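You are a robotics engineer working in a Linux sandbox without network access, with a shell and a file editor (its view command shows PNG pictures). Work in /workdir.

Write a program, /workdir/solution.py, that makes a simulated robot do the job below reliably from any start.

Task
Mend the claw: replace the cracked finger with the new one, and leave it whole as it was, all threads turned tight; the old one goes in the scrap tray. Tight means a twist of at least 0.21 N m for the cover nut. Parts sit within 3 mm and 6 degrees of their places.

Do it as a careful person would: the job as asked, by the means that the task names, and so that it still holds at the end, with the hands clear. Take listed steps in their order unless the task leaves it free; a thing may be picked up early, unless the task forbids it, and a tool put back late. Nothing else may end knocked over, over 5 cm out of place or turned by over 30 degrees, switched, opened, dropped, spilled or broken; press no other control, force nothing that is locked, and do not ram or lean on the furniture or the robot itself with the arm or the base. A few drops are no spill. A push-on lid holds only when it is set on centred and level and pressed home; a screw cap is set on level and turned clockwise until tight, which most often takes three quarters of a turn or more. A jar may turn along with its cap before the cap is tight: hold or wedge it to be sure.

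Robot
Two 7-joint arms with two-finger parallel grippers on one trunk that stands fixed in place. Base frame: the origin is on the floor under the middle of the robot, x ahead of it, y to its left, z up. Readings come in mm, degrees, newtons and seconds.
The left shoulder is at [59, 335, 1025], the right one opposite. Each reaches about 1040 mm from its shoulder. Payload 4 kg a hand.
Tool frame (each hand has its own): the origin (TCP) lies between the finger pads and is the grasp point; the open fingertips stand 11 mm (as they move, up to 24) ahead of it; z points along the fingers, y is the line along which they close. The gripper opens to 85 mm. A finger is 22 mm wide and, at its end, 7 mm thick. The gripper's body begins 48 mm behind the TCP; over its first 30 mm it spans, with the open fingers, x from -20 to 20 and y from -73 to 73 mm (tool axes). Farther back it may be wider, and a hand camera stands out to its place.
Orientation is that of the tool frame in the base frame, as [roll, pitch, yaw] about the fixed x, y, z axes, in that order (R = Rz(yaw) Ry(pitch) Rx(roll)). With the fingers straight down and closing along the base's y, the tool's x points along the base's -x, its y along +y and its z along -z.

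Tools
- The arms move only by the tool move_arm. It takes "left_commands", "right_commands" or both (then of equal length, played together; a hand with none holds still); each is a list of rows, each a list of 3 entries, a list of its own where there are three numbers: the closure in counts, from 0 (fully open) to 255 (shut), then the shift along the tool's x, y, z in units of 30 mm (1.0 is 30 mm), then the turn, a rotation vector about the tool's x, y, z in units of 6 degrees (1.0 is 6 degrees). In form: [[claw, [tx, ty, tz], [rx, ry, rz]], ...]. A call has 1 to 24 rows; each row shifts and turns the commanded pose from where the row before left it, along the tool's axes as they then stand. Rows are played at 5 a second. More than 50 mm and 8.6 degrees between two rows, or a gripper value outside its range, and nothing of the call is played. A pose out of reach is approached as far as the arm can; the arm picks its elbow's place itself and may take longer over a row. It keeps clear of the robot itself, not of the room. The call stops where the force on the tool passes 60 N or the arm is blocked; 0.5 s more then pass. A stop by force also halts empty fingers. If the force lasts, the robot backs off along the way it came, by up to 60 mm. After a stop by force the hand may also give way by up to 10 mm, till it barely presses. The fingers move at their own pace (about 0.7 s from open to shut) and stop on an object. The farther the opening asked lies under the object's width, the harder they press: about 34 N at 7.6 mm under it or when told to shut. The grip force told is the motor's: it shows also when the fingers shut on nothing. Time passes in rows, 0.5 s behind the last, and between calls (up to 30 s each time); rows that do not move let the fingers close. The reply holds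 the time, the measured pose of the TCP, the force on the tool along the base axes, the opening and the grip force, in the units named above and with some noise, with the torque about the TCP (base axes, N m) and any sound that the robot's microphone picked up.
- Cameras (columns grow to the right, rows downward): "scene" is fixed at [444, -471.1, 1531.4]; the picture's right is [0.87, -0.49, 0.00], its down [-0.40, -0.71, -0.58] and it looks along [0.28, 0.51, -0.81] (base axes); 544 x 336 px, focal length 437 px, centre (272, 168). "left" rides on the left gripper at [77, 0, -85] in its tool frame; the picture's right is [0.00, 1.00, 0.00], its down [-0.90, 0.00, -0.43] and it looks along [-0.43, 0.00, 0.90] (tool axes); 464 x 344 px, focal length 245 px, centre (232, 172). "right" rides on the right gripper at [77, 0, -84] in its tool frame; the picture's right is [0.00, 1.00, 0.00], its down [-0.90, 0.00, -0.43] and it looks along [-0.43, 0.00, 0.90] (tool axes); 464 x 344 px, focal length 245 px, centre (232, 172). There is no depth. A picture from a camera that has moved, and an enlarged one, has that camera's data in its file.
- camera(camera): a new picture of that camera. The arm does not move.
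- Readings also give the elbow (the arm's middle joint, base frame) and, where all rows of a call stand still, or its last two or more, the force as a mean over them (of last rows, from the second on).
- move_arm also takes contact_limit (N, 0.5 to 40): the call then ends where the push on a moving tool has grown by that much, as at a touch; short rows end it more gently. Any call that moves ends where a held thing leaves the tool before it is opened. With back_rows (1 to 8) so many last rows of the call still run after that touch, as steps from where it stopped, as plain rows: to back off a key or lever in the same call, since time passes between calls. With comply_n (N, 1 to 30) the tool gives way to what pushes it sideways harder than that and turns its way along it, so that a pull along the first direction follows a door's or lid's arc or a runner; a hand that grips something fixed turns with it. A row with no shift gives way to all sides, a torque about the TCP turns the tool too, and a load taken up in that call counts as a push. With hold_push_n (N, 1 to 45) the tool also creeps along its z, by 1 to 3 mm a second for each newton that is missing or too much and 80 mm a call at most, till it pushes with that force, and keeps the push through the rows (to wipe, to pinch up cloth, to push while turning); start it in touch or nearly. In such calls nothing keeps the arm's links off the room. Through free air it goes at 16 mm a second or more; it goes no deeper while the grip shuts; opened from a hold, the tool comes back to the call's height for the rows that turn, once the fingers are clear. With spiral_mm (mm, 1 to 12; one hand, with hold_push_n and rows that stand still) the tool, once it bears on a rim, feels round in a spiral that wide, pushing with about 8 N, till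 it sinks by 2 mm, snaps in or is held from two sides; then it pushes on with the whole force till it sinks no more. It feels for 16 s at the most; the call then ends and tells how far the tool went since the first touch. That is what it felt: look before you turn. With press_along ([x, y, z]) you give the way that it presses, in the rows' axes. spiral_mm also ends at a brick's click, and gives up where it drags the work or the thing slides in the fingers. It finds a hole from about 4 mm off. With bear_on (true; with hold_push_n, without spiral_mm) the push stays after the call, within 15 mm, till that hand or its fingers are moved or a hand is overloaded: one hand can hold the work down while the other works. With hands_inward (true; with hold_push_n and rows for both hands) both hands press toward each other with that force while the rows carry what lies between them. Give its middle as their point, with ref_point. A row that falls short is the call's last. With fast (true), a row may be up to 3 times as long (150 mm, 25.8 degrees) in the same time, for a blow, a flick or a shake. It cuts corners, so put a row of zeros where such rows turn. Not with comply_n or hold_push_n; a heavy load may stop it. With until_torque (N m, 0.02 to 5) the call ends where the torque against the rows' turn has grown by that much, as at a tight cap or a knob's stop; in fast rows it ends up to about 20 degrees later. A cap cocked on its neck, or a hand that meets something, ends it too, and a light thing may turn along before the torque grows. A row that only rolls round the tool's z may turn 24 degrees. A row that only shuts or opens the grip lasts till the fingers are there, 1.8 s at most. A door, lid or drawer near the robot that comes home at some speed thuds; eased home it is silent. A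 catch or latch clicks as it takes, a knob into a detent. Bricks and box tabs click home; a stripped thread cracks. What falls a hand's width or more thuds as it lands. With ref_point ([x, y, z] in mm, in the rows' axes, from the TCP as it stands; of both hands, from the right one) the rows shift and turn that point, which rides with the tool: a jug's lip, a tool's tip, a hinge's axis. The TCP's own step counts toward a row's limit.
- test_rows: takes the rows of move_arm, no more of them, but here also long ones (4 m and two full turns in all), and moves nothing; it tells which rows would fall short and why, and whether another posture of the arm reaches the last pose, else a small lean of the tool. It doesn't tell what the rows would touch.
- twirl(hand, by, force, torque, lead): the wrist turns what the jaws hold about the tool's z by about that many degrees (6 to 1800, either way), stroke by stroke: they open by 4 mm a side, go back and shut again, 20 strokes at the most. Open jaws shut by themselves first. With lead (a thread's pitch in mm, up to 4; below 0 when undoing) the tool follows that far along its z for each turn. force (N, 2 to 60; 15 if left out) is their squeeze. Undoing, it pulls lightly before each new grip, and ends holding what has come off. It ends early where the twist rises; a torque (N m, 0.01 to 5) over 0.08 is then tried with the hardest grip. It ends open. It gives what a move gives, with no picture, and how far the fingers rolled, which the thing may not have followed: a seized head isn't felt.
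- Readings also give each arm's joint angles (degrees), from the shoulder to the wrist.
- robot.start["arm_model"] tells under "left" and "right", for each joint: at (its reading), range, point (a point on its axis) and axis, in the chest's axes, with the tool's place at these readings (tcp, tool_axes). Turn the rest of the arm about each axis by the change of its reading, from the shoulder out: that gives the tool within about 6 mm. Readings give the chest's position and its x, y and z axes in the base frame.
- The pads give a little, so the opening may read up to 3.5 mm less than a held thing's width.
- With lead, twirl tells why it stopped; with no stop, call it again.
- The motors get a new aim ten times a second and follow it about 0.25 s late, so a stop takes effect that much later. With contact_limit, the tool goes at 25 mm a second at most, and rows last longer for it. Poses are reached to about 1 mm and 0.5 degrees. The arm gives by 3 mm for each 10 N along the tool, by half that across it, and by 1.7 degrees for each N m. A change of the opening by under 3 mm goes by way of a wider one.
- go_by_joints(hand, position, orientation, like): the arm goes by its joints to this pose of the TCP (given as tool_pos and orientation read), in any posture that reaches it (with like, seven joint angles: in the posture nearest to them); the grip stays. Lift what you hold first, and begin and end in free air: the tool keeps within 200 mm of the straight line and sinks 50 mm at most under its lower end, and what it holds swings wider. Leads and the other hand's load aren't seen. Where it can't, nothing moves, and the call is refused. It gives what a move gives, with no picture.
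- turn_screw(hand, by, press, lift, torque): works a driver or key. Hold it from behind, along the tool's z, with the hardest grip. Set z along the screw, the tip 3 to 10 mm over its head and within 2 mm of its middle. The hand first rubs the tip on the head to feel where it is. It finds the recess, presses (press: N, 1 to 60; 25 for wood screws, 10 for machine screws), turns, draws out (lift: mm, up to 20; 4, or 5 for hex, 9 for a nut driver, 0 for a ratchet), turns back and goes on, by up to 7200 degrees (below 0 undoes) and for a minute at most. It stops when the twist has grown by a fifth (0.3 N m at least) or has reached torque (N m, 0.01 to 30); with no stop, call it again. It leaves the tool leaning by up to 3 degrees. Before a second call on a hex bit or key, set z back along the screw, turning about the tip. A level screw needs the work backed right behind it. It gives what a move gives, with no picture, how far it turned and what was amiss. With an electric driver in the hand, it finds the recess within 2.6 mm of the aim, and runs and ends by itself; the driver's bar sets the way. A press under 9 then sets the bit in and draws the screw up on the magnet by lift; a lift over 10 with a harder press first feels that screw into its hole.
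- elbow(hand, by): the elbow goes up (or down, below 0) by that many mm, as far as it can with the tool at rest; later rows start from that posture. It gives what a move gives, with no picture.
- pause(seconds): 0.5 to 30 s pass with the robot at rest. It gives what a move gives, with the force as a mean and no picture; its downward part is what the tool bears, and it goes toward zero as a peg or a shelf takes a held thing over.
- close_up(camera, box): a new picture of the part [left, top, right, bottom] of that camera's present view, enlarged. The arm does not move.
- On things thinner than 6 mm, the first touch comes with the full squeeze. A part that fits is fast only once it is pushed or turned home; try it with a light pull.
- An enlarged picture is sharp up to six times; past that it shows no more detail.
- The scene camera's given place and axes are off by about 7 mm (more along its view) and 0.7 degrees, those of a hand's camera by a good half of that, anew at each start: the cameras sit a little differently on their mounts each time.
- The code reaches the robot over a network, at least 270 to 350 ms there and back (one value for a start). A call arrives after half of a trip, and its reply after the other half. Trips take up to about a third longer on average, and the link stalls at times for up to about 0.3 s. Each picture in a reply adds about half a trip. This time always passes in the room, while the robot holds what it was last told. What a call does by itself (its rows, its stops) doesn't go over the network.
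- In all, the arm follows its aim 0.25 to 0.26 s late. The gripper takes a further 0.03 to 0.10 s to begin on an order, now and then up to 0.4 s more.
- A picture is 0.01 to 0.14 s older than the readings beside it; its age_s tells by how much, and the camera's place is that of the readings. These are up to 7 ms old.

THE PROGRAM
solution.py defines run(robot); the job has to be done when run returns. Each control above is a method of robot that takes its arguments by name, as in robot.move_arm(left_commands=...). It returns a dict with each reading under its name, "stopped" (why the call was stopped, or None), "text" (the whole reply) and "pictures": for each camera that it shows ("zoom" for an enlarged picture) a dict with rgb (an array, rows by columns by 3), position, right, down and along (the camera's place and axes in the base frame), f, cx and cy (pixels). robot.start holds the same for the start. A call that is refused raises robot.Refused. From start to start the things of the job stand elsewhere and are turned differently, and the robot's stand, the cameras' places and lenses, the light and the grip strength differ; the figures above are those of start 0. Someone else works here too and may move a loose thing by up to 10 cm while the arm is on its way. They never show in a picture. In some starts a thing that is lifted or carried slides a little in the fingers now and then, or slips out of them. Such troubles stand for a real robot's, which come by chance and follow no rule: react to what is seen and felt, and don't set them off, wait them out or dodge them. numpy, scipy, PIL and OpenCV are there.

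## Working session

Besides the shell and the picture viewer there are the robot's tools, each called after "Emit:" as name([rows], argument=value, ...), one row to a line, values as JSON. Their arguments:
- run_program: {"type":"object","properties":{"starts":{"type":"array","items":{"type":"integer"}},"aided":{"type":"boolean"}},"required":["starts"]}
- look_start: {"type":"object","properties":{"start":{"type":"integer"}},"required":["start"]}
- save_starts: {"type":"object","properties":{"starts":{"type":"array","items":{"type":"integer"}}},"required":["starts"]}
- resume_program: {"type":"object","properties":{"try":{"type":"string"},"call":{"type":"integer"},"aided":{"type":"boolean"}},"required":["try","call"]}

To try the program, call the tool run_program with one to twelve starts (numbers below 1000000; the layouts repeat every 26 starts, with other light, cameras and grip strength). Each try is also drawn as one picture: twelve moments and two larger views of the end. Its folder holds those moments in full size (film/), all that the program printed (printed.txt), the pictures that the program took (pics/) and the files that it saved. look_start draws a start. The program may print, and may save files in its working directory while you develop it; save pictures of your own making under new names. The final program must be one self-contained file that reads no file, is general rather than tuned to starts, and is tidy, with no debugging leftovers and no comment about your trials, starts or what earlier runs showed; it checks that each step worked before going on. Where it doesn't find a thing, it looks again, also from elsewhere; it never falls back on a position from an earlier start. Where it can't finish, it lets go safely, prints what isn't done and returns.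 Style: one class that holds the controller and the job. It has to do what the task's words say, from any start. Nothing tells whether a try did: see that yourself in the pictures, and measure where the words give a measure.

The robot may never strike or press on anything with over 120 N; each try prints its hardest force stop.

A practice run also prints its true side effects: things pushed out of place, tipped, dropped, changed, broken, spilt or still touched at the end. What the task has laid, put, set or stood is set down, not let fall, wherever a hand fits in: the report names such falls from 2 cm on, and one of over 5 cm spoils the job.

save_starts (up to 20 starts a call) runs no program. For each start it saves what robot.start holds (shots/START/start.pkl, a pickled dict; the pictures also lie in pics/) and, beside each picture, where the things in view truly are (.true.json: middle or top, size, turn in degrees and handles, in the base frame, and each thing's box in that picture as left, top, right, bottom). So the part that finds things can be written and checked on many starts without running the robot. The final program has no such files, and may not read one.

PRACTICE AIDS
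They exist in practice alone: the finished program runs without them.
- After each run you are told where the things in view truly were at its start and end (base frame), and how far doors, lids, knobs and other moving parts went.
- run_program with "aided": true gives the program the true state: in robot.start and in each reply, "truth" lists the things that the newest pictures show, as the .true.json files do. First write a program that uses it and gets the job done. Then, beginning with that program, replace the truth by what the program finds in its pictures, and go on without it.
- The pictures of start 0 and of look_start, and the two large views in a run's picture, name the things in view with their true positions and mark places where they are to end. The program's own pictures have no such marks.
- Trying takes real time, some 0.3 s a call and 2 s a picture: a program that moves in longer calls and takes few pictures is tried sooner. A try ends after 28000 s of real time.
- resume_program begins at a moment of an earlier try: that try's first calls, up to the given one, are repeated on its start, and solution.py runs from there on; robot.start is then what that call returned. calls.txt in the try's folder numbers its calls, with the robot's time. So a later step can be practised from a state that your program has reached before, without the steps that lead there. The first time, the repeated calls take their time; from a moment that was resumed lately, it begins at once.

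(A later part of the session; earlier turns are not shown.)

```bash
cd /workdir && cat src/b_pictures.py
```

```text
# ---------------------------------------------------------------- the gripper

def tip_depth(width):
    """How far the fingertips stand ahead of the TCP at this opening."""
    return float(np.interp(width, [0, 18, 28, 35, 45, 65, 85],
                           [24.3, 24.5, 23.9, 23.2, 21.6, 18.0, 11.3]))


def counts(width):
    return int(np.clip(round((85.3 - width) / 0.335), 0, 255))


def jaw_boxes(width):
    """The gripper's fingers as boxes (x, y and z ranges) in the tool frame."""
    y, tip = width / 2, tip_depth(width)
    half = [((-11, 11), (y, y + 7), (tip - 38, tip)),
            ((-9, 9), (y + 5, y + 13), (tip - 38, tip - 10)),
            ((-17, 17), (y + 1, y + 16), (tip - 55, tip - 38)),
            ((-20, 20), (0.6 * y + 1, y + 32), (tip - 70, tip - 52)),
            ((-20, 20), (0.3 * y, 0.4 * y + 57), (-78, tip - 70))]
    return half + [(xs, (-ys[1], -ys[0]), zs) for xs, ys, zs in half]


def pad_cloud(width):
    """Points on the faces of the two pads, in the tool frame."""
    return np.vstack([lattice(((-11, 11), (y, y), tip_depth(width) - np.array([38, 0])), 3)
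                      for y in (-width / 2, width / 2)])


def gripper_cloud(width):
    """Points that fill the gripper, its camera and the wrist, in the tool frame."""
    body = [((-40, 40), (-45, 45), (-300, -78)), ((40, 105), (-25, 25), (-120, -70))]
    return np.vstack([lattice(ranges, 4 if i % 5 < 2 else 9) for i, ranges in enumerate(jaw_boxes(width))]
                     + [lattice(ranges, 20) for ranges in body])


# ---------------------------------------------------------------- pictures

def ramp(values, start, end):
    return np.clip((values - start) / (end - start), 0, 1)


def colour_map(view, colour):
    """How well each pixel fits a named colour, from 0 to 1."""
    rgb = (view.rgb + 2) / view.tint
    r, g, b = np.moveaxis(rgb, -1, 0)
    top = rgb.max(-1)
    strength = 1 - rgb.min(-1) / top
    hue = np.degrees(np.arctan2(np.sqrt(3) * (g - b), 2 * r - g - b))
    if colour == "black":
        limit = 0.25 + 0.3 * ramp(b / r, 0.85, 1.1)
        return ramp(top / view.light - limit, 0.07, -0.07) * ramp(b / r, 1.9, 1.6) * ramp(r / g, 1.9, 1.5)
    if colour == "grey":
        bluish = ramp(b / r, 1.05, 1.15) * ramp(b / r, 1.6, 1.4) * ramp(top / view.light, 0.45, 0.6)
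        shaded = ramp(b / r, 0.93, 1.02) * ramp(strength, 0.25, 0.15) * ramp(abs(top / view.light - 0.58), 0.25, 0.18)
        return np.maximum(bluish, 0.8 * shaded)
    middle, width = {"red": (-3, 10), "orange": (19, 10), "brass": (44, 13), "blue": (-138, 22)}[colour]
    return ramp(np.abs(hue - middle), width + 3, width - 3) * ramp(strength, 0.35, 0.5) * ramp(top, 15, 30)


def colour_gradient(rgb):
    """The gradient, relative to the local brightness, of the channel that changes most."""
    gx, gy = (cv2.Sobel(rgb, cv2.CV_32F, *order) / 8 for order in ((1, 0), (0, 1)))
    best = np.argmax(gx * gx + gy * gy, -1)[..., None]
    light = cv2.blur(rgb.max(-1), (7, 7)) + 50
    return [np.take_along_axis(g, best, -1)[..., 0] / light for g in (gx, gy)]


def sample(image, pixels):
    flat = pixels.reshape(-1, pixels.shape[-2], 2).astype(np.float32)
    values = cv2.remap(image, flat, None, cv2.INTER_LINEAR)
    return values.reshape(pixels.shape[:-1] + image.shape[2:])


def eye_of(view):
    return view.camera @ view.mount.error


def pixels_of(view, points):
    """Where points given in the camera's own frame appear."""
    return points[..., :2] / np.maximum(points[..., 2:], 1.0) * view.f + view.centre


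def project(view, points):
    return pixels_of(view, moved(inv(eye_of(view)), points))


def on_plane(view, pixels, z):
    """Where the pixels' rays reach the height z."""
    eye = eye_of(view)
    rays = (pixels - view.centre) / view.f @ eye[:3, :2].T + eye[:3, 2]
    return eye[:3, 3] + rays * ((z - eye[2, 3]) / np.minimum(rays[..., 2], -0.05))[..., None]


def make_view(picture, mount, tool=None, width=0.0):
    """A picture with its camera's data and a mask of what the gripper's fingers leave free."""
    camera = np.eye(4)
    camera[:3] = np.array([picture[key] for key in ("right", "down", "along", "position")]).T
    rgb = cv2.GaussianBlur(np.asarray(picture["rgb"], np.float32), (0, 0), 0.8)
    view = SimpleNamespace(rgb=rgb, camera=camera, mount=mount, f=picture["f"], tool=tool, maps={},
                           centre=np.array([picture["cx"], picture["cy"]]) - 0.5,
                           clear=np.ones(rgb.shape[:2], np.float32))
    for ranges in jaw_boxes(width) if tool is not None else ():
        outline = hull(project(view, moved(tool, lattice(ranges, 200))))
        cv2.fillConvexPoly(view.clear, np.round(outline).astype(np.int32), 0)
    view.clear = cv2.erode(view.clear, np.ones((5, 5)), borderValue=0, borderType=cv2.BORDER_CONSTANT)
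    shown = rgb[view.clear > 0] if view.clear.any() else rgb[0]
    if mount.tint is None:
        plain = np.median(shown[shown.min(1) >= np.median(shown.min(1))], 0)
        mount.tint = plain / plain.max()
    lightness = shown.max(1) + 0.6 * np.ptp(shown / mount.tint, axis=1)
    view.tint, view.light = mount.tint, max(np.percentile(lightness, 60), 60)
    return view


def response_map(view, colour, blur):
    """Blurred edge directions (as doubled angles), or the slope of a colour's blurred patch."""
    key = (colour, blur)
    if key in view.maps:
        return view.maps[key]
    if blur:
        field = cv2.GaussianBlur(response_map(view, colour, 0), (0, 0), blur) * (2.5 * blur)
    elif colour:
        field = -np.dstack(np.gradient(colour_map(view, colour))[::-1])
    else:
        gx, gy = colour_gradient(view.rgb)
        thin = cv2.Canny(np.int16(gx * 4000), np.int16(gy * 4000), 20, 40, L2gradient=True) > 0
        shading = np.hypot(*colour_gradient(cv2.GaussianBlur(view.rgb, (0, 0), 3)))
        weight, angle = thin * ramp(np.hypot(gx, gy) - shading, 0.002, 0.015), 2 * np.arctan2(gy, gx)
        field = np.dstack([weight * np.cos(angle), weight * np.sin(angle)])
    view.maps[key] = field.astype(np.float32)
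    return view.maps[key]


def edges_in_view(view, body, poses, chosen):
    """For each pose: the chosen samples' pixels, outward normals, and which show or outline it."""
    relative = inv(eye_of(view)) @ poses
    spin = relative[:, :3, :3].transpose(0, 2, 1)
    points = body.points[chosen] @ spin + relative[:, None, :3, 3]
    first, second = body.first[chosen] @ spin, body.second[chosen] @ spin
    faces = [(normal * points).sum(-1) < 0 for normal in (first, second)]
    across = np.cross(points, body.ways[chosen] @ spin)
    normals = unit(across[..., :2]) * np.sign((across * (first + second)).sum(-1))[..., None]
    outline = faces[0] ^ faces[1]
    return pixels_of(view, points), normals, outline | (faces[0] & body.sharp[chosen]), outline


def uncovered(view, body, pose, others=()):
    """The samples that neither the body itself nor one of the others (body, pose) hides."""
    points = body.points + 0.3 * (body.first + body.second)
    free = np.ones(len(points), bool)
    for other, place in ((body, pose), *others):
        back = inv(place)
        free[free] = ~hidden(other, moved(back @ pose, points[free]), (back @ eye_of(view))[:3, 3])
    return np.flatnonzero(free)


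def scale_at(view, point):
    """Pixels to a millimetre at this point."""
    return view.f / max(moved(inv(eye_of(view)), point)[2], 40.0)


def rate(views, body, poses, blur, others=None):
    """How well the pictures bear out each pose, from about 0 to 1; blur is the slack in mm."""
    sums = np.zeros((2, 3, len(poses)))
    for view in views:
        if others is None:
            chosen = np.unique(np.random.default_rng(0).integers(len(body.points), size=260))
        else:
            chosen = uncovered(view, body, poses[0], others)
        if len(chosen) == 0:
            continue
        pixels, normals, shown, outline = edges_in_view(view, body, poses, chosen)
        spread = blur * scale_at(view, moved(poses[0], body.middle))
        spread = 1.5 ** round(np.log(np.clip(spread, 1.0, 25.0)) / np.log(1.5))
        clear = sample(view.clear, pixels)
        nx, ny = normals[..., 0], normals[..., 1]
        field = sample(response_map(view, "", spread), pixels)
        lines = field[..., 0] * (nx * nx - ny * ny) + field[..., 1] * 2 * nx * ny
        patches, colours = np.zeros_like(lines), body.colours[chosen]
        for colour in set(colours) - {""}:
            own = colours == colour
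            slope = sample(response_map(view, colour, spread), pixels[:, own])
            patches[:, own] = (slope * normals[:, own]).sum(-1)
        for k, (values, weight) in enumerate(((lines, shown), (patches, outline & (colours != "")))):
            sums[k] += [(np.clip(values, -0.3, 1) * weight * clear).sum(1),
                        (weight * clear).sum(1), weight.sum(1)]
    scores = sums[:, 0] / (np.maximum(sums[:, 1], 0.6 * sums[:, 2]) + 1)
    return scores.mean(0) if (body.colours != "").any() else scores[0]


def edge_targets(view, body, pose, slack, others):
    """Pairs each visible sample with the picture's nearest clear edge along its normal."""
    chosen = uncovered(view, body, pose, others)
    pixels, normals, shown, _ = (a[0] for a in edges_in_view(view, body, pose[None], chosen))
    keep = shown & (sample(view.clear, pixels) > 0.99) if len(chosen) else shown
    if keep.sum() < 5:
        return None
    pixels, normals = pixels[keep], normals[keep]
    scale = scale_at(view, moved(pose, body.middle))
    spread = max(slack * scale, 1.0)
    offsets = np.arange(-np.ceil(2.5 * spread), np.ceil(2.5 * spread) + 0.1, 0.5)
    if "gradient" not in view.maps:
        view.maps["gradient"] = np.dstack(colour_gradient(view.rgb)) * view.clear[..., None]
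    slopes = sample(view.maps["gradient"], pixels[:, None] + normals[:, None] * offsets[:, None])
    along = np.abs((slopes * normals[:, None]).sum(-1))
    peaks = (along >= np.roll(along, 1, 1)) & (along > np.roll(along, -1, 1))
    peaks[:, [0, -1]] = False
    merit = (peaks * np.sqrt(ramp(along, 0.004, 0.06)) * (along > 0.85 * norm(slopes, axis=-1))
             * np.exp(-0.5 * (offsets / spread) ** 2))
    rows, best = np.arange(len(pixels)), np.clip(merit.argmax(1), 1, len(offsets) - 2)
    before, at, after = (along[rows, best + k] for k in (-1, 0, 1))
    shift = offsets[best] + np.clip(0.25 * (after - before) / (2 * at - before - after + 1e-9), -0.5, 0.5)
    return SimpleNamespace(view=view, chosen=chosen[keep], normals=normals, scale=scale,
                           pixels=pixels + normals * shift[:, None],
                           weight=np.sqrt(merit[rows, best]) / max(scale, 1.5))


def refine(views, body, pose, freedom, others=(), slacks=(1.5, 1.0, 0.7, 0.5, 0.4), mount=None):
    """Draws the pose onto the pictures' edges. freedom gives the leeway of its six coordinates
    in its own axes. With a mount, the error of that camera's place is solved for as well."""
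    leeway = np.r_[freedom, (5, 5, 5, 0.6, 0.6, 0.6) if mount else np.zeros(6)]
    free = np.flatnonzero(leeway)
    state = np.r_[np.zeros(6), step_of(mount.error) if mount else np.zeros(6)]

    def adopt(values):
        if mount:
            mount.error = pose_of(*values[6:])
        return pose @ pose_of(*values[:6])

    def misfit(values):
        trial = adopt(values)
        gaps = [((project(t.view, moved(trial, body.points[t.chosen])) - t.pixels)
                 * t.normals).sum(1) * t.weight for t in targets]
        return np.concatenate(gaps + [values[free] / leeway[free]])

    for slack in np.repeat(slacks, 2):
        targets = [edge_targets(view, body, adopt(state), slack, others) for view in views]
        targets = [target for target in targets if target]
        now = misfit(state)
        slopes = np.array([misfit(state + 0.01 * np.eye(12)[i]) - now for i in free]).T / 0.01
        state[free] -= np.linalg.lstsq(slopes, now, rcond=None)[0]
    return adopt(state)


def colour_share(views, body, poses):
    """For each pose, how much of the body's best matching core shows that core's colour."""
    shares = []
    for colour, core in body.cores.items():
        points = core @ poses[:, :3, :3].transpose(0, 2, 1) + poses[:, None, :3, 3]
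        for view in views:
            if colour not in view.maps:
                view.maps[colour] = np.dstack([colour_map(view, colour) * view.clear, view.clear])
        sums = sum(sample(view.maps[colour], project(view, points)).sum(1) for view in views)
        shares.append(sums[:, 0] / np.maximum(sums[:, 1], 0.6 * len(views) * len(core)))
    return np.max(shares, 0)


def search(views, body, seeds, freedom, spread, others=(), breadth=40, by_colour=False):
    """The pose that fits best within about spread mm of one of the seeds, and its rating."""
    def judge(poses, blur, others=None):
        share = np.minimum(colour_share(views, body, poses) + 0.3, 1) if by_colour else 1
        return rate(views, body, poses, blur, others) * share

    centre = pose_of(*body.middle)
    reach = np.r_[1, 1, 1, np.minimum(80 / body.arms, 4.0)]
    poses, blur = np.array(seeds), float(spread)
    poses = poses[np.argsort(-judge(poses, blur))[:breadth]]
    while blur > 0.7:
        brood = max(40, 500 // len(poses))
        steps = RANDOM.normal(size=(len(poses), brood, 6)) * np.minimum(reach * blur, freedom)
        steps[:, 0] = 0
        trials = np.repeat(poses, brood, 0) @ centre @ poses_of(steps.reshape(-1, 6)) @ inv(centre)
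        scores = judge(trials, 0.7 * blur).reshape(len(poses), brood)
        poses = trials.reshape(-1, brood, 4, 4)[np.arange(len(poses)), scores.argmax(1)]
        poses = poses[np.argsort(-scores.max(1))[:max(3, int(0.65 * len(poses)))]]
        blur *= 0.75
    finals = [refine(views, body, pose, freedom, others) for pose in (seeds[0], *poses[:2 + breadth // 25])]
    scores = [judge(pose[None], 0.7, others)[0] for pose in finals]
    return finals[int(np.argmax(scores))], max(scores)


def patches_of(view, colour, least=6):
    """The middles and areas, in pixels, of a colour's patches, largest first."""
    mask = np.uint8(colour_map(view, colour) * view.clear > 0.5)
    _, _, stats, middles = cv2.connectedComponentsWithStats(mask)
    found = [(middle, area) for middle, area in zip(middles[1:], stats[1:, 4]) if area >= least]
    return sorted(found, key=lambda patch: -patch[1])


def without(view, things, colours):
    """A copy of the view in which the edges of the things (body, pose) do not count, and their
    layers of one of these colours do not count at all, unless it is the grey of bare metal."""
    clear, edges = view.clear.copy(), response_map(view, "", 0).copy()
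    for body, pose in things:
        pixels, _, shown, _ = edges_in_view(view, body, pose[None], uncovered(view, body, pose))
        for pixel in np.round(pixels[shown]).astype(int).tolist():
            cv2.circle(edges, pixel, round(0.6 + scale_at(view, pose[:3, 3])), (0, 0), -1)
        alike = np.isin(body.colours, list(colours)) & (body.colours != "grey")
        if alike.any():
            outline = hull(project(view, moved(pose, body.points[alike])))
            cv2.fillConvexPoly(clear, np.round(outline).astype(np.int32), 0)
    return SimpleNamespace(**{**vars(view), "clear": clear, "maps": {("", 0): edges}})


def look_alikes(body):
    """Changes of pose that leave the body's outline much the same: shifts along it and half turns."""
    halves = [turned(np.eye(4), *turn, about=body.middle) for turn in [(0, 0, 0), *180 * np.eye(3)]]
    shifts = np.linspace(-0.6, 0.6, 41) * body.radius
    return np.array([pose_of(*shift * body.along) @ half for half in halves for shift in shifts])


def seeds_in(view, body, colour, attitude, table, sway, count=60000):
    """Random poses in which the body covers a patch of this colour, lying on the table in this
    attitude. With a sway, half of them are propped up and tilted by about so many degrees."""
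    mask = cv2.morphologyEx(np.uint8(colour_map(view, colour) * view.clear > 0.4),
                            cv2.MORPH_OPEN, np.ones((3, 3)))
    if not mask.any():
        return np.zeros((0, 4, 4))
    _, labels, stats, _ = cv2.connectedComponentsWithStats(mask)
    chances = 1 / (stats[labels[mask > 0], 4] + body.radius ** 2)
    pixels = RANDOM.choice(np.argwhere(mask)[:, ::-1], count, p=chances / chances.sum())
    propped = RANDOM.random(count) < (0.5 if sway else 0)
    spins = np.c_[np.zeros((count, 5)), RANDOM.uniform(0, 360, count)]
    tilts = RANDOM.normal(size=(count, 6)) * np.outer(propped, (0, 0, 0, sway, sway, 0))
    anchors = RANDOM.choice(body.cores[colour], count)
    heights = (moved(attitude, anchors)[:, 2] - lowest(body, attitude)
               + table + propped * RANDOM.uniform(0, TOP_Z, count))
    poses = poses_of(spins) @ poses_of(tilts) @ attitude
    poses[:, :3, 3] = on_plane(view, pixels, heights) - (poses[:, :3, :3] * anchors[:, None]).sum(2)
    return poses


# ---------------------------------------------------------------- the table, in the claw's frame

MAP_PITCH = 2.0
MAP = lattice(((-360, 440), (-560, 560), (0, 0)), MAP_PITCH).reshape(401, 561, 3)
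WORKSPACE = (np.abs(MAP - (35, -30, 0)) < (190, 470, 1)).all(-1)


def map_round(point, radius):
    return norm(MAP[..., :2] - point[:2], axis=-1) < radius


def cells_of(points):
    cells = np.round((points[..., :2] - MAP[0, 0, :2]) / MAP_PITCH).astype(int)
    return tuple(np.moveaxis(np.clip(cells, 0, np.array(MAP.shape[:2]) - 1), -1, 0))


def widened(grid, margin):
    size = 2 * round(margin / MAP_PITCH) + 1
    return cv2.dilate(np.float32(grid), cv2.getStructuringElement(cv2.MORPH_ELLIPSE, (size, size)))


def relief(things):
    """How high the things (body, pose) stand over each cell of the map."""
    heights = np.zeros(MAP.shape[:2])
    for body, pose in things:
        points = moved(pose, body.bulk)
        np.maximum.at(heights, cells_of(points), points[:, 2])
    return heights


def bare_table(views, claw):
    """The cells that some view shows as plain table top, in one piece with that round the claw."""
    ring = np.abs(norm(MAP, axis=-1) - 125) < 35
    plain = np.zeros_like(ring)
    for view in views:
        pixels = project(view, moved(claw, MAP))
        shown = sample(view.clear, pixels) > 0.99
        tones = np.log(sample(view.rgb, pixels) + 5)
        tones -= np.median(tones[shown & ring] if (shown & ring).sum() > 3000 else tones[shown], 0)
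        rough = cv2.dilate(np.hypot(*colour_gradient(view.rgb)), np.ones((3, 3)))
        plain |= (shown & (np.ptp(tones, axis=-1) < 0.1 + 0.3 * np.maximum(-tones[..., 1], 0))
                  & (np.abs(tones[..., 1]) < 0.45) & (sample(rough, pixels) < 0.025))
    labels = ndimage.label(ndimage.binary_opening(plain, iterations=3))[0]
    return np.isin(labels, labels[ring]) & (labels > 0)
```

```bash
cd /workdir && sed -n 1,500p src/c_job.py
```

```text
# ---------------------------------------------------------------- the job

TABLE_HEIGHTS = np.arange(640, 861, 30.0)
CRUISE = TOP_Z + 10
LEANS = (-25, 55)
STROKE = 315.0
WRIST_ROOM = (140, 360)
ELBOW_ROOM = 475
ELBOW_SWING = (0.6, 0.6, 0.3, 6, 6, 1.5)
TIGHT = 0.33
TOUCH = 4.0
RISE = STROKE / 360 * THREAD_PITCH
FLIP = pose_of(z=16, rx=180)

Fit = namedtuple("Fit", "score sway pose")

# Where the jaws can take a part: a point, the line along which they close, and the thickness
# there. The first of each list is the grip for fitting the part.
Pinch = namedtuple("Pinch", "point axis width")
FINGER_PINCHES = [Pinch((-50, 6.9, 8), heading(93), 14), Pinch((-50, 6.9, 8), (0, 0, 1), 16),
                  Pinch((-29, 4.6, 8), heading(81), 12), Pinch((-29, 4.6, 8), (0, 0, 1), 16),
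                  Pinch((-86, 0.5, 8), heading(90), 13), Pinch((-86, 1, 8), (0, 0, 1), 16)]
NUT_PINCHES = [Pinch((0, 0, 9), (0, 1, 0), 27), Pinch((0, 0, 8), (0, 0, 1), 16)]
COLLAR_PINCHES = [Pinch((0, 0, 9), (1, 0, 0), 18), Pinch((0, 0, 8), (0, 0, 1), 16)]
COVER_PINCHES = [Pinch((22, 0, 13), (1, 0, 0), 12), Pinch((13, 0, 2.5), (1, 0, 0), 49),
                 Pinch((22, 0, 10.3), (0, 0, 1), 20.5)]


def make_part(name, body, seat, post, pinches, tilts, ends=(), mounted=True):
    """A loose part. post is the height of the post that it goes over, tilts are those at which
    it can come to rest, and at one of the ends a second hand can take it."""
    return SimpleNamespace(name=name, body=body, seat=pose_of(*seat), entry=post - seat[2],
                           pinches=pinches, handle=pinches[0].point, ends=ends, owner=None,
                           attitudes=[pose_of(0, 0, 0, *tilt * body.along) for tilt in tilts],
                           round=body is NUT or body is COLLAR,
                           pose=pose_of(*seat) if mounted else None, sure=mounted)


class ClawMender:
    """Drives the robot and does the job. A step that goes wrong raises RuntimeError."""

    def __init__(self, robot):
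        self.robot, self.readings = robot, robot.start
        self.mounts = {name: self.describe_camera(name) for name in ("scene", "left", "right")}
        self.hands = [self.describe_hand(name) for name in ("left", "right")]
        self.hand = self.hands[0]
        self.held = self.hold = self.pinch = self.bare = self.sighted = None
        self.tried_grips = []
        self.nuts = [make_part("nut", NUT, (*at, NUT_Z), STUD_TOP, NUT_PINCHES, (0, 50, 90, 180)) for at in STUDS]
        self.cover = make_part("cover", COVER, (0, 0, COVER_Z), STUD_TOP, COVER_PINCHES,
                               (0, 90, 123, 180, 208), [(24, 54, 2.5), (24, -54, 2.5)])
        self.collar = make_part("collar", COLLAR, (*AXLES[0], COLLAR_Z), AXLE_TOP, COLLAR_PINCHES, (0, 90))
        finger = (*AXLES[0], PLATE_Z), AXLE_TOP, FINGER_PINCHES, (0, 90, 180, 270), [(-91, 1, 8)]
        self.old = make_part("cracked finger", OLD_FINGER, *finger)
        self.new = make_part("new finger", NEW_FINGER, *finger, mounted=False)
        self.blue = make_part("blue finger", BLUE_FINGER, (*AXLES[1], PLATE_Z), AXLE_TOP,
                              [Pinch((-50, -6.9, 8), heading(87), 14)], ())
        self.tray = SimpleNamespace(name="tray", body=TRAY, attitudes=[], round=False, pose=None, sure=False)
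        self.things = [*self.nuts, self.cover, self.collar, self.old, self.new, self.blue, self.tray]

    # ------------------------------------------------------------ the robot

    def describe_camera(self, name):
        mount = SimpleNamespace(error=np.eye(4), tint=None)
        view = make_view(self.readings["pictures"][name], mount)
        mount.place = view.camera if name == "scene" else inv(self.tool(name)) @ view.camera
        mount.f, mount.centre, mount.size = view.f, view.centre, np.array(view.rgb.shape[1::-1])
        return mount

    def describe_hand(self, name):
        model = self.readings["arm_model"][name]
        points = np.array([*model["point"][1::2], model["tcp"]]) @ np.array(self.readings["chest axes"])
        upper, fore, wrist = norm(np.diff(points, axis=0), axis=1)
        shoulder, tool = points[0] + self.readings["chest position"], self.tool(name)
        outward = bearing(tool[:3, 3] - shoulder)
        home = downward(*(shoulder + 350 * heading(outward) + (0, 0, 30)), outward)
        senses = np.sign([model["axis"][0][2], np.dot(model["axis"][-1], model["tool_axes"][2])])
        return SimpleNamespace(name=name, shoulder=shoulder, upper=upper, fore=fore, wrist=wrist,
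                               senses=senses.tolist(), home=home, aim=tool, closure=0, claw=None)

    def call(self, control, **arguments):
        reply = getattr(self.robot, control)(**arguments)
        if "left_tool_pos" in reply:
            self.readings = reply
        return reply

    def read(self, reading, name=None):
        return np.array(self.readings[f"{name or self.hand.name}_{reading}"], float)

    def tool(self, name=None):
        pose = pose_of(*self.read("tool_pos", name))
        pose[:3, :3] = Rotation.from_euler("xyz", self.read("orientation", name), degrees=True).as_matrix()
        return pose

    def azimuth(self, point):
        return bearing(point - self.hand.shoulder)

    def wrist_turn(self, tool):
        """About how far the wrist is turned from the middle of its range."""
        return wrap(yaw_of(tool) - self.azimuth(tool[:3, 3]))

    def spare_reach(self, tool, hand=None):
        hand = hand or self.hand
        return hand.upper + hand.fore - 6 - norm(moved(tool, (0, 0, -hand.wrist)) - hand.shoulder)

    def within_reach(self, tool, about):
        """The tool pose, leaning outward about a point as far as the arm's length demands."""
        lean = heading(self.azimuth(about) - 90)
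        for _ in range(45):
            if self.spare_reach(tool) < 0:
                tool = turned(tool, *lean, about=about)
        return tool

    def path(self, start, end, pace=40.0, turn=8.0):
        """Poses from start to end that keep the wrist within its range."""
        ends = []
        for pose in (start, end):
            yaw = self.azimuth(pose[:3, 3]) + self.wrist_turn(pose)
            ends.append(np.r_[pose[:3, 3], step_of(pose @ inv(downward(0, 0, 0, yaw)))[3:], yaw])
        change = ends[1] - ends[0]
        count = np.ceil(max(norm(change[:3]) / pace, (norm(change[3:6]) + abs(change[6])) / turn, 1))
        return [pose_of(*at[:6]) @ downward(0, 0, 0, at[6]) for at in np.linspace(*ends, int(count) + 1)]

    def rows(self, steps):
        return {f"{self.hand.name}_commands": [
            [self.hand.closure, (step[:3] / 30).tolist(), (step[3:] / 6).tolist()] for step in steps]}

    def follow_aim(self, steps, reply):
        """Keeps track of the pose that the working hand is commanded to, which no reading gives."""
        way, tool = [self.hand.aim], self.tool()
        for step in steps:
            way += list(way[-1] @ poses_of(np.outer(np.arange(1, 11) / 10, step)))
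        aim = min(way, key=lambda pose: norm((pose - tool)[:3, 3])) if reply["stopped"] else way[-1]
        error = step_of(inv(aim) @ tool)
        if norm(error) > 8 or "measured one" in reply["text"] or "out of reach" in reply["text"]:
            self.hand.aim = tool
        else:
            self.hand.aim = aim @ pose_of(*0.3 * np.clip(error, -2.5, 2.5))

    def play(self, steps, **options):
        """Moves the working hand by these steps. Tells whether it was stopped on the way."""
        hand, part, stopped = self.hand, self.held, None
        for batch in np.array_split(np.array(steps, float), np.ceil(len(steps) / 24)):
            if not stopped:
                reply = self.call("move_arm", **self.rows(batch), **options)
                self.follow_aim(batch, reply)
                stopped = reply["stopped"]
        if "hold_push_n" in options:
            hand.aim = self.tool()
        if part:
            part.pose = inv(hand.claw) @ self.tool() @ self.hold
            if "left the tool" in (stopped or "") or self.read("gripper_width") < self.pinch.width - 7:
                self.held, part.sure = None, False
                raise RuntimeError(f"the {part.name} slipped out of the fingers")
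        if stopped and (not options or "blocked" in stopped or "passed its limit" in stopped):
            raise RuntimeError(f"a move was {stopped}")
        return bool(stopped)

    def move(self, target, pace=40.0, **options):
        return self.play(steps_along(self.path(self.hand.aim, target, pace)), **options)

    def sweep(self, poses):
        """Moves through the poses in free air. Where the elbow nears the end of the table,
        it does so in short stretches and draws the elbow in by raising it."""
        def room():
            return 250 if self.sighted is None else ELBOW_ROOM - moved(inv(self.sighted), self.read("elbow"))[1]

        steps = steps_along(poses)
        while len(steps):
            if room() < 80:
                self.call("elbow", hand=self.hand.name, by=150)
            count = max(1, np.searchsorted(np.cumsum(np.abs(steps) @ ELBOW_SWING), room()))
            self.play(steps[:count])
            steps = steps[count:]

    def sweep_to(self, target):
        self.sweep(self.path(self.hand.aim, target))

    def feel_to(self, target, pace=5.0, limit=TOUCH):
        """Moves until a touch. Tells how far short of the target's height the tool ended."""
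        self.move(target, pace, contact_limit=limit)
        return abs(self.tool()[2, 3] - target[2, 3])

    def roll(self, angle, lead=0.0, **options):
        count = int(abs(angle) / 23) + 1
        return self.play([(0, 0, lead * angle / 360 / count, 0, 0, angle / count)] * count, **options)

    def jaws(self, width):
        self.hand.closure = counts(width)
        self.play([np.zeros(6)])

    def let_go(self):
        self.held = None
        self.jaws(self.read("gripper_width") + 11)

    def cruising(self, tool):
        """The tool pose, raised until the fingers and their load pass over the claw."""
        points = np.vstack([gripper_cloud(self.read("gripper_width")), [(0, 0, tip_depth(0))]])
        if self.held:
            points = np.vstack([points, moved(self.hold, self.held.body.points)])
        return raised(tool, max(0, self.hand.claw[2, 3] + CRUISE - moved(tool, points)[:, 2].min()))

    def rise(self):
        """Goes up to cruising height. An empty hand that leans first draws back along its fingers."""
        hand = self.hand
        if self.cruising(hand.aim)[2, 3] > hand.aim[2, 3] + 3:
            if tilt_of(hand.aim) > 8 and not self.held:
                self.move(hand.aim @ pose_of(z=-28), 5, contact_limit=15)
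            self.move(self.cruising(hand.aim), 25 if tilt_of(hand.aim) < 8 else 8)

    def travel(self, target, width=85):
        """Goes over everything on the table to the target, or to cruising height above it.
        On the way the hand is as upright as its reach allows."""
        self.rise()
        if not self.held:
            self.hand.closure = counts(width)
        stops = [self.hand.aim, self.cruising(target)]
        if max(map(tilt_of, stops)) > 8:
            stops[1:1] = [self.within_reach(downward(*at[:3, 3], yaw_of(at)), at[:3, 3]) for at in stops]
        poses = [self.cruising(pose) for start, end in zip(stops, stops[1:])
                 for pose in self.path(start, end, 25 if self.held else 40)[1:]]
        self.sweep([self.hand.aim] + poses)
        if not self.is_at(stops[-1]):
            self.move(raised(self.hand.aim, 60), 25)
            self.unwind_to(self.hand.home)
            raise RuntimeError("the arm did not get where it was sent")

    def is_at(self, target):
        miss = step_of(inv(target) @ self.tool())
        return norm(miss[:3]) < 12 and norm(miss[3:]) < 5

    def unwind_to(self, target):
        """Goes to the target by the joints, ending with the elbow up and no joint twisted."""
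        hand = self.hand
        wrist = moved(target, (0, 0, -hand.wrist)) - hand.shoulder
        cosine = (wrist @ wrist - hand.upper ** 2 - hand.fore ** 2) / (2 * hand.upper * hand.fore)
        bend = float(np.degrees(np.arccos(np.clip(cosine, -1, 1))))
        stoop = bearing((wrist[2], norm(wrist[:2]))) - bearing(hand.upper * heading(0) + hand.fore * heading(bend))
        posture = [hand.senses[0] * bearing(wrist), stoop, 0, bend, 0, 180 - tilt_of(target) - stoop - bend, 0]
        self.call("go_by_joints", hand=hand.name, position=target[:3, 3].tolist(), like=posture,
                  orientation=Rotation.from_matrix(target[:3, :3]).as_euler("xyz", degrees=True).tolist())
        hand.aim = self.tool()

    def use(self, hand):
        if hand is not self.hand and not self.held:
            self.go_home()
            self.hand = hand

    @contextmanager
    def working_with(self, helper):
        """Lets the other hand work for a moment, while this one keeps its place and its load."""
        hand, held = self.hand, self.held
        self.hand, self.held = helper, None
        try:
            yield
        finally:
            self.hand, self.held = hand, held

    def go_home(self):
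        hand = self.hand
        if hand.claw is not None:
            self.rise()
        self.sweep_to(turned(hand.home, rz=np.clip(self.wrist_turn(hand.aim), -90, 90)))

    def nearest_hand(self, point):
        """The hand that best reaches a point given in the claw's frame."""
        ready = [hand for hand in self.hands if hand.claw is not None]
        return min(ready, key=lambda hand: norm(moved(hand.claw, point) - hand.shoulder))

    def hand_for(self, point, favourite):
        """The favourite hand if it can work upright over the point, or else the nearest one."""
        above = downward(*moved(favourite.claw, (*point[:2], CRUISE + 30)))
        return favourite if self.spare_reach(above, favourite) > 0 else self.nearest_hand(point)

    # ------------------------------------------------------------ looking

    def look(self, point=None, radius=0.0, camera=None):
        """A view from the working hand or a named camera; with a point, a close-up round it."""
        camera = camera or self.hand.name
        mount = self.mounts[camera]
        gripper = () if camera == "scene" else (self.tool(camera), self.read("gripper_width", camera))
        if point is None:
            return make_view(self.call("camera", camera=camera)["pictures"][camera], mount, *gripper)
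        place = moved(inv((gripper[0] if gripper else np.eye(4)) @ mount.place @ mount.error), point)
        half = mount.size * np.clip(radius * mount.f / max(place[2], 1) / mount.size[1], 0.07, 0.5)
        middle = np.clip(pixels_of(mount, place), half, mount.size - half)
        frame = np.round(np.r_[middle - half, middle + half]).astype(int).tolist()
        return make_view(self.call("close_up", camera=camera, box=frame)["pictures"]["zoom"], mount, *gripper)

    def hover(self, point, height, yaw):
        """Brings the hand over a point, so that its camera sees it."""
        yaw = self.azimuth(point) + np.clip(wrap(yaw - self.azimuth(point)), -150, 150)
        self.travel(self.within_reach(self.cruising(raised(downward(*point, yaw), height)), point))

    def sight_claw(self, camera):
        """The claw's rough pose, if this camera shows it."""
        wide = self.look(camera=camera)
        level = TABLE_HEIGHTS.mean()
        sized = [(abs(np.log(area / 1800 / scale_at(wide, on_plane(wide, pixel, level)) ** 2)), pixel)
                 for pixel, area in patches_of(wide, "blue")]
        for _, pixel in sorted((patch for patch in sized if patch[0] < 1.6), key=lambda patch: patch[0])[:3]:
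            point = on_plane(wide, pixel, level)
            view = self.look(point, 150, camera)
            seeds = [pose_of(*on_plane(wide, pixel, z + 35), rz=yaw) @ pose_of(55, 24, -35)
                     for z in TABLE_HEIGHTS for yaw in range(0, 360, 8)]
            pose, score = search([view], WHOLE_CLAW, seeds, (30, 30, 30, 0, 0, 20), 12)
            if score > 0.3:
                return pose
        return None

    def find_claw(self):
        """Looks with the fixed camera first, then with each hand in several directions."""
        claw = self.sight_claw("scene")
        for swing, self.hand in product((0, -35, 35), self.hands):
            if claw is None:
                self.move(turned(self.hand.home, rz=swing) @ pose_of(40, 0, -20, ry=45))
                claw = self.sight_claw(self.hand.name)
                self.go_home()
        if claw is None:
            raise RuntimeError("the claw was not found")
        return claw

    def height_at(self, point):
        """How high the claw is at a point of its own frame, felt with the shut fingers."""
        place = moved(self.hand.claw, point)
        touch = raised(downward(*place, self.azimuth(place)), tip_depth(0))
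        touch = turned(touch, rz=np.clip(self.wrist_turn(self.hand.aim), -120, 120))
        self.travel(raised(touch, 15), 0)
        if not self.move(raised(touch, -15), 4, contact_limit=TOUCH):
            raise RuntimeError("the fingers did not meet the claw")
        height = self.tool()[2, 3] - tip_depth(0) - self.hand.claw[2, 3]
        self.rise()
        return height

    def measure_claw(self):
        """Fixes the claw's pose as the working hand finds it, and the error of that hand's camera,
        from views from several sides and one touch. Notes where the table is bare."""
        hand, views, wides = self.hand, [], []
        mount = self.mounts[hand.name]
        mount.tint = None
        yaw = bearing(hand.claw[:3, 0])
        for turn in (90, -90):
            self.hover(moved(hand.claw, (-20, 0, 0)), 240, yaw + turn)
            wides.append(self.look())
            views.append(self.look(moved(hand.claw, WHOLE_CLAW.middle), 120))
        rough = [search([view], WHOLE_CLAW, [hand.claw], (30, 30, 30, 0, 0, 10), 16)[0] for view in views]
        hand.claw = rough[0] @ pose_of(*step_of(inv(rough[0]) @ rough[1]) / 2)
        offsets = [view.camera[:3, :3].T @ (hand.claw - pose)[:3, 3] for view, pose in zip(views, rough)]
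        mount.error = pose_of(*np.mean(offsets, 0)) @ mount.error
        hand.claw = refine(views, WHOLE_CLAW, hand.claw, (20, 20, 20, 0, 0, 10), (), (3, 2, 1.5, 1, 0.7), mount)
        stud = min(STUDS, key=lambda at: norm(moved(hand.claw, (*at, 0)) - hand.shoulder))
        hand.claw = raised(hand.claw, self.height_at((*stud, TOP_Z)) - TOP_Z)
        for x, y, turn in ((-10, -20, -90), (-45, 0, 0), (-10, 20, 90)):
            self.hover(moved(hand.claw, (x, y, 0)), 140, yaw + turn)
            views.append(self.look(moved(hand.claw, WHOLE_CLAW.middle), 85))
        hand.claw = refine(views, WHOLE_CLAW, hand.claw, (20, 20, 0, 0, 0, 10), (),
                           (3, 2, 1.5, 1, 0.7, 0.5, 0.4), mount)
        if min(rate([view], WHOLE_CLAW, hand.claw[None], 0.7, ())[0] for view in views) < 0.3:
            raise RuntimeError("the views of the claw do not agree")
        self.bare = bare_table(wides, hand.claw) | (False if self.bare is None else self.bare)

    def others(self, thing, frame=np.eye(4)):
        """Every other known thing as (body, pose), in the claw's frame or carried into another."""
        fixed = [(FRAME, frame), (COLLAR, frame @ pose_of(*AXLES[1], COLLAR_Z))]
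        return fixed + [(other.body, frame @ other.pose) for other in self.things
                        if other is not thing and other.pose is not None]

    def confirm(self, thing):
        """Checks in a close-up that the thing is about where it is taken to be, and refines that."""
        claw = self.hand.claw
        pose = claw @ thing.pose
        view = self.look(moved(pose, thing.body.middle), thing.body.radius + 15)
        shifts = [(0, 0)] if self.held else product((0, -7, 7), repeat=2)
        found, score = search([view], thing.body, [pose_of(*shift) @ pose for shift in shifts],
                              (3, 3, 0, 0, 0, 0 if thing.round else 3), 3, self.others(thing, claw))
        thing.sure = score > (0.3 if self.held else 0.33) + 0.01 * norm((found - pose)[:3, 3])
        if thing.sure:
            thing.pose = inv(claw) @ found
        return thing.sure

    def guesses(self, thing, view, wanted):
        """Batches of poses that the thing may have where wanted marks the map: flat on the table
        or in the tray, on its post, or tumbled but borne by something. Each has a leeway in tilt."""
        body, claw = thing.body, self.hand.claw
        support = widened(relief(self.others(thing)), body.radius / 2 + 5)
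        lies = [*product([np.eye(4), FLIP][:1 + (body is NUT)], [0]), *product(thing.attitudes, [18])]
        batches = [(inv(claw) @ seeds_in(view, body, colour, attitude, claw[2, 3], sway), sway)
                   for colour in body.cores for attitude, sway in lies]
        if thing is not self.tray:
            swings = range(-30, 31, 2) if thing.pinches is FINGER_PINCHES else [0]
            batches.append((np.array([thing.seat @ pose_of(z=z, rz=swing) for swing in swings
                                      for z in np.arange(0, thing.entry - 2, 1.5)]), 0))
        for seeds, sway in batches:
            spots = (seeds @ np.r_[body.middle, 1])[:, :3]
            seeds[:, 2, 3] += self.floor_under(thing, spots)
            seeds = seeds[wanted[cells_of(spots)] & (spots[:, 2] < support[cells_of(spots)] + 25)]
            if len(seeds):
                yield claw @ seeds[:30000], sway

    def floor_under(self, thing, points):
        """The height on which a thing at these points lies: the table's or the tray's floor."""
        if thing is self.tray:
            return 0.0
        return TRAY_FLOOR * (np.abs(moved(inv(self.tray.pose), points)[..., :2]) < (118, 53)).all(-1)

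    def best_fit(self, thing, views, wanted):
        """The thing's likeliest pose in the views and its rating. A level pose is preferred;
        one that is sunk into the floor or mostly out of sight is doubted."""
        def fit(seeds, sway):
            shares = colour_share(views, body, seeds)
            freedom = (15, 15, sway, sway, sway, 0 if thing.round else 15)
            pose, score = search(views, body, seeds[shares >= 0.6 * shares.max()][:5000],
                                 freedom, 2 + body.radius / 25, others, 70, True)
            points = moved(inv(claw) @ pose, body.points)
            sunk = self.floor_under(thing, points.mean(0)) - points[:, 2].min()
            seen = max(len(uncovered(view, body, pose, others)) / len(uncovered(view, body, pose)) for view in views)
            trust = ramp(sunk, 30 / len(views), 2) * ramp(seen, 0, 0.6) * (1 if sway else 1.12)
            return Fit(score * trust, sway, pose)

        body, claw = thing.body, self.hand.claw
        others = self.others(thing, claw)
        views = [without(view, others, body.cores) for view in views]
        fits = [Fit(0, 0, claw)] + [fit(*batch) for batch in self.guesses(thing, views[0], wanted)]
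        best = max(fits, key=lambda found: found.score)
        if best.sway and len(views) > 1:
            best = max(best, fit(best.pose @ look_alikes(body), best.sway), key=lambda found: found.score)
        pose = inv(claw) @ best.pose
        return pose @ FLIP if body is COLLAR and pose[2, 2] < 0 else pose, best.score

    def examine(self, thing, spot):
        """Finds out how the thing lies, if it is about at this spot: from two sides, and from
        a third if it has tumbled."""
        self.use(self.nearest_hand(spot))
        radius, side, views = thing.body.radius, np.copysign(1, self.wrist_turn(self.hand.aim)), []
        for turns in ((50, -50), (-150,)):
            point = moved(self.hand.claw, spot)
            for turn in turns:
                self.hover(point, 100 + radius, self.azimuth(point) + side * turn)
                views.insert(0, self.look(point, radius + 35))
            pose, score = self.best_fit(thing, views, WORKSPACE & map_round(spot, radius + 30))
            spot = moved(pose, thing.body.middle)
            if score < 0.25 or tilt_of(pose) < 8:
                break
        likely = thing.body is not NUT and thing.pose is not None and norm(thing.pose[:2, 3] - spot[:2]) < 250
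        thing.sure = score > (0.33 if likely else 0.45)
        if thing.sure:
            thing.pose = pose
        return thing.sure

    def hunt(self, thing):
        """Looks for a thing, first where it was last and then all round the claw."""
        stations = [(0, 0), (0, 200), (0, -200), (-100, 80), (80, -80), (0, 330), (-60, -380)]
        if thing.pose is not None:
            stations = [moved(thing.pose, thing.body.middle)[:2]] * 3 + stations
        untried = WORKSPACE.copy()
        for i, (x, y) in enumerate(stations):
            self.use(self.nearest_hand((x, y, 0)) if norm((x, y)) > 100 else self.hand)
            point = moved(self.hand.claw, (x, y, 0))
            side = np.copysign(RANDOM.uniform(70, 110), self.wrist_turn(self.hand.aim))
            self.hover(point, 230, self.azimuth(point) + side * (1, -1, 0.1)[i % 3])
            pose, score = self.best_fit(thing, [self.look()], untried & map_round((x, y), 260))
            if score > (0.12 if thing is self.collar else 0.2):
                spot = moved(pose, thing.body.middle)
                if self.examine(thing, spot):
                    return
                untried &= ~map_round(spot, 20 + thing.body.radius / 2)
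        raise RuntimeError(f"the {thing.name} was not found")

    # ------------------------------------------------------------ planning

    @staticmethod
    def on_post(part):
        offset = inv(part.seat) @ part.pose
        return norm(offset[:2, 3]) < 3.5 and offset[2, 2] > 0.96 and -4 < offset[2, 3] < part.entry - 2

    @staticmethod
    def release_lean(part, hold):
        """The tool's lean that levels a long part or sets a round one most nearly upright,
        and the tilt that remains."""
        up = hold[:3, 2] if part.round else np.cross(hold[:3, :3] @ part.body.along, (0, 1, 0))
        if abs(up[1]) > 0.7:
            return 0, 90
        middle = np.mean(LEANS)
        needed = wrap(bearing((-up[2], up[0])) - middle, 360 if part.body is NUT else 180) + middle
        lean = np.clip(needed, *LEANS)
        return lean, abs(needed - lean)

    def can_reach(self, tool):
        if abs(self.wrist_turn(tool)) > 158 or self.spare_reach(self.cruising(tool)) < -3:
            return False
        if tilt_of(tool) < 1:
            return True
        wrist = moved(tool, (0, 0, -self.hand.wrist))
        if norm((wrist - self.hand.shoulder)[:2]) < 300 or (moved(inv(self.hand.claw), wrist)[:2] > WRIST_ROOM).any():
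            return False
        steps = steps_along(self.path(self.hand.aim, tool, 150, 30))
        return "would fall short" not in self.call("test_rows", **self.rows(steps))["text"]

    def fitting_grip(self, part, pose):
        """The tool pose that holds a part as it is fitted."""
```

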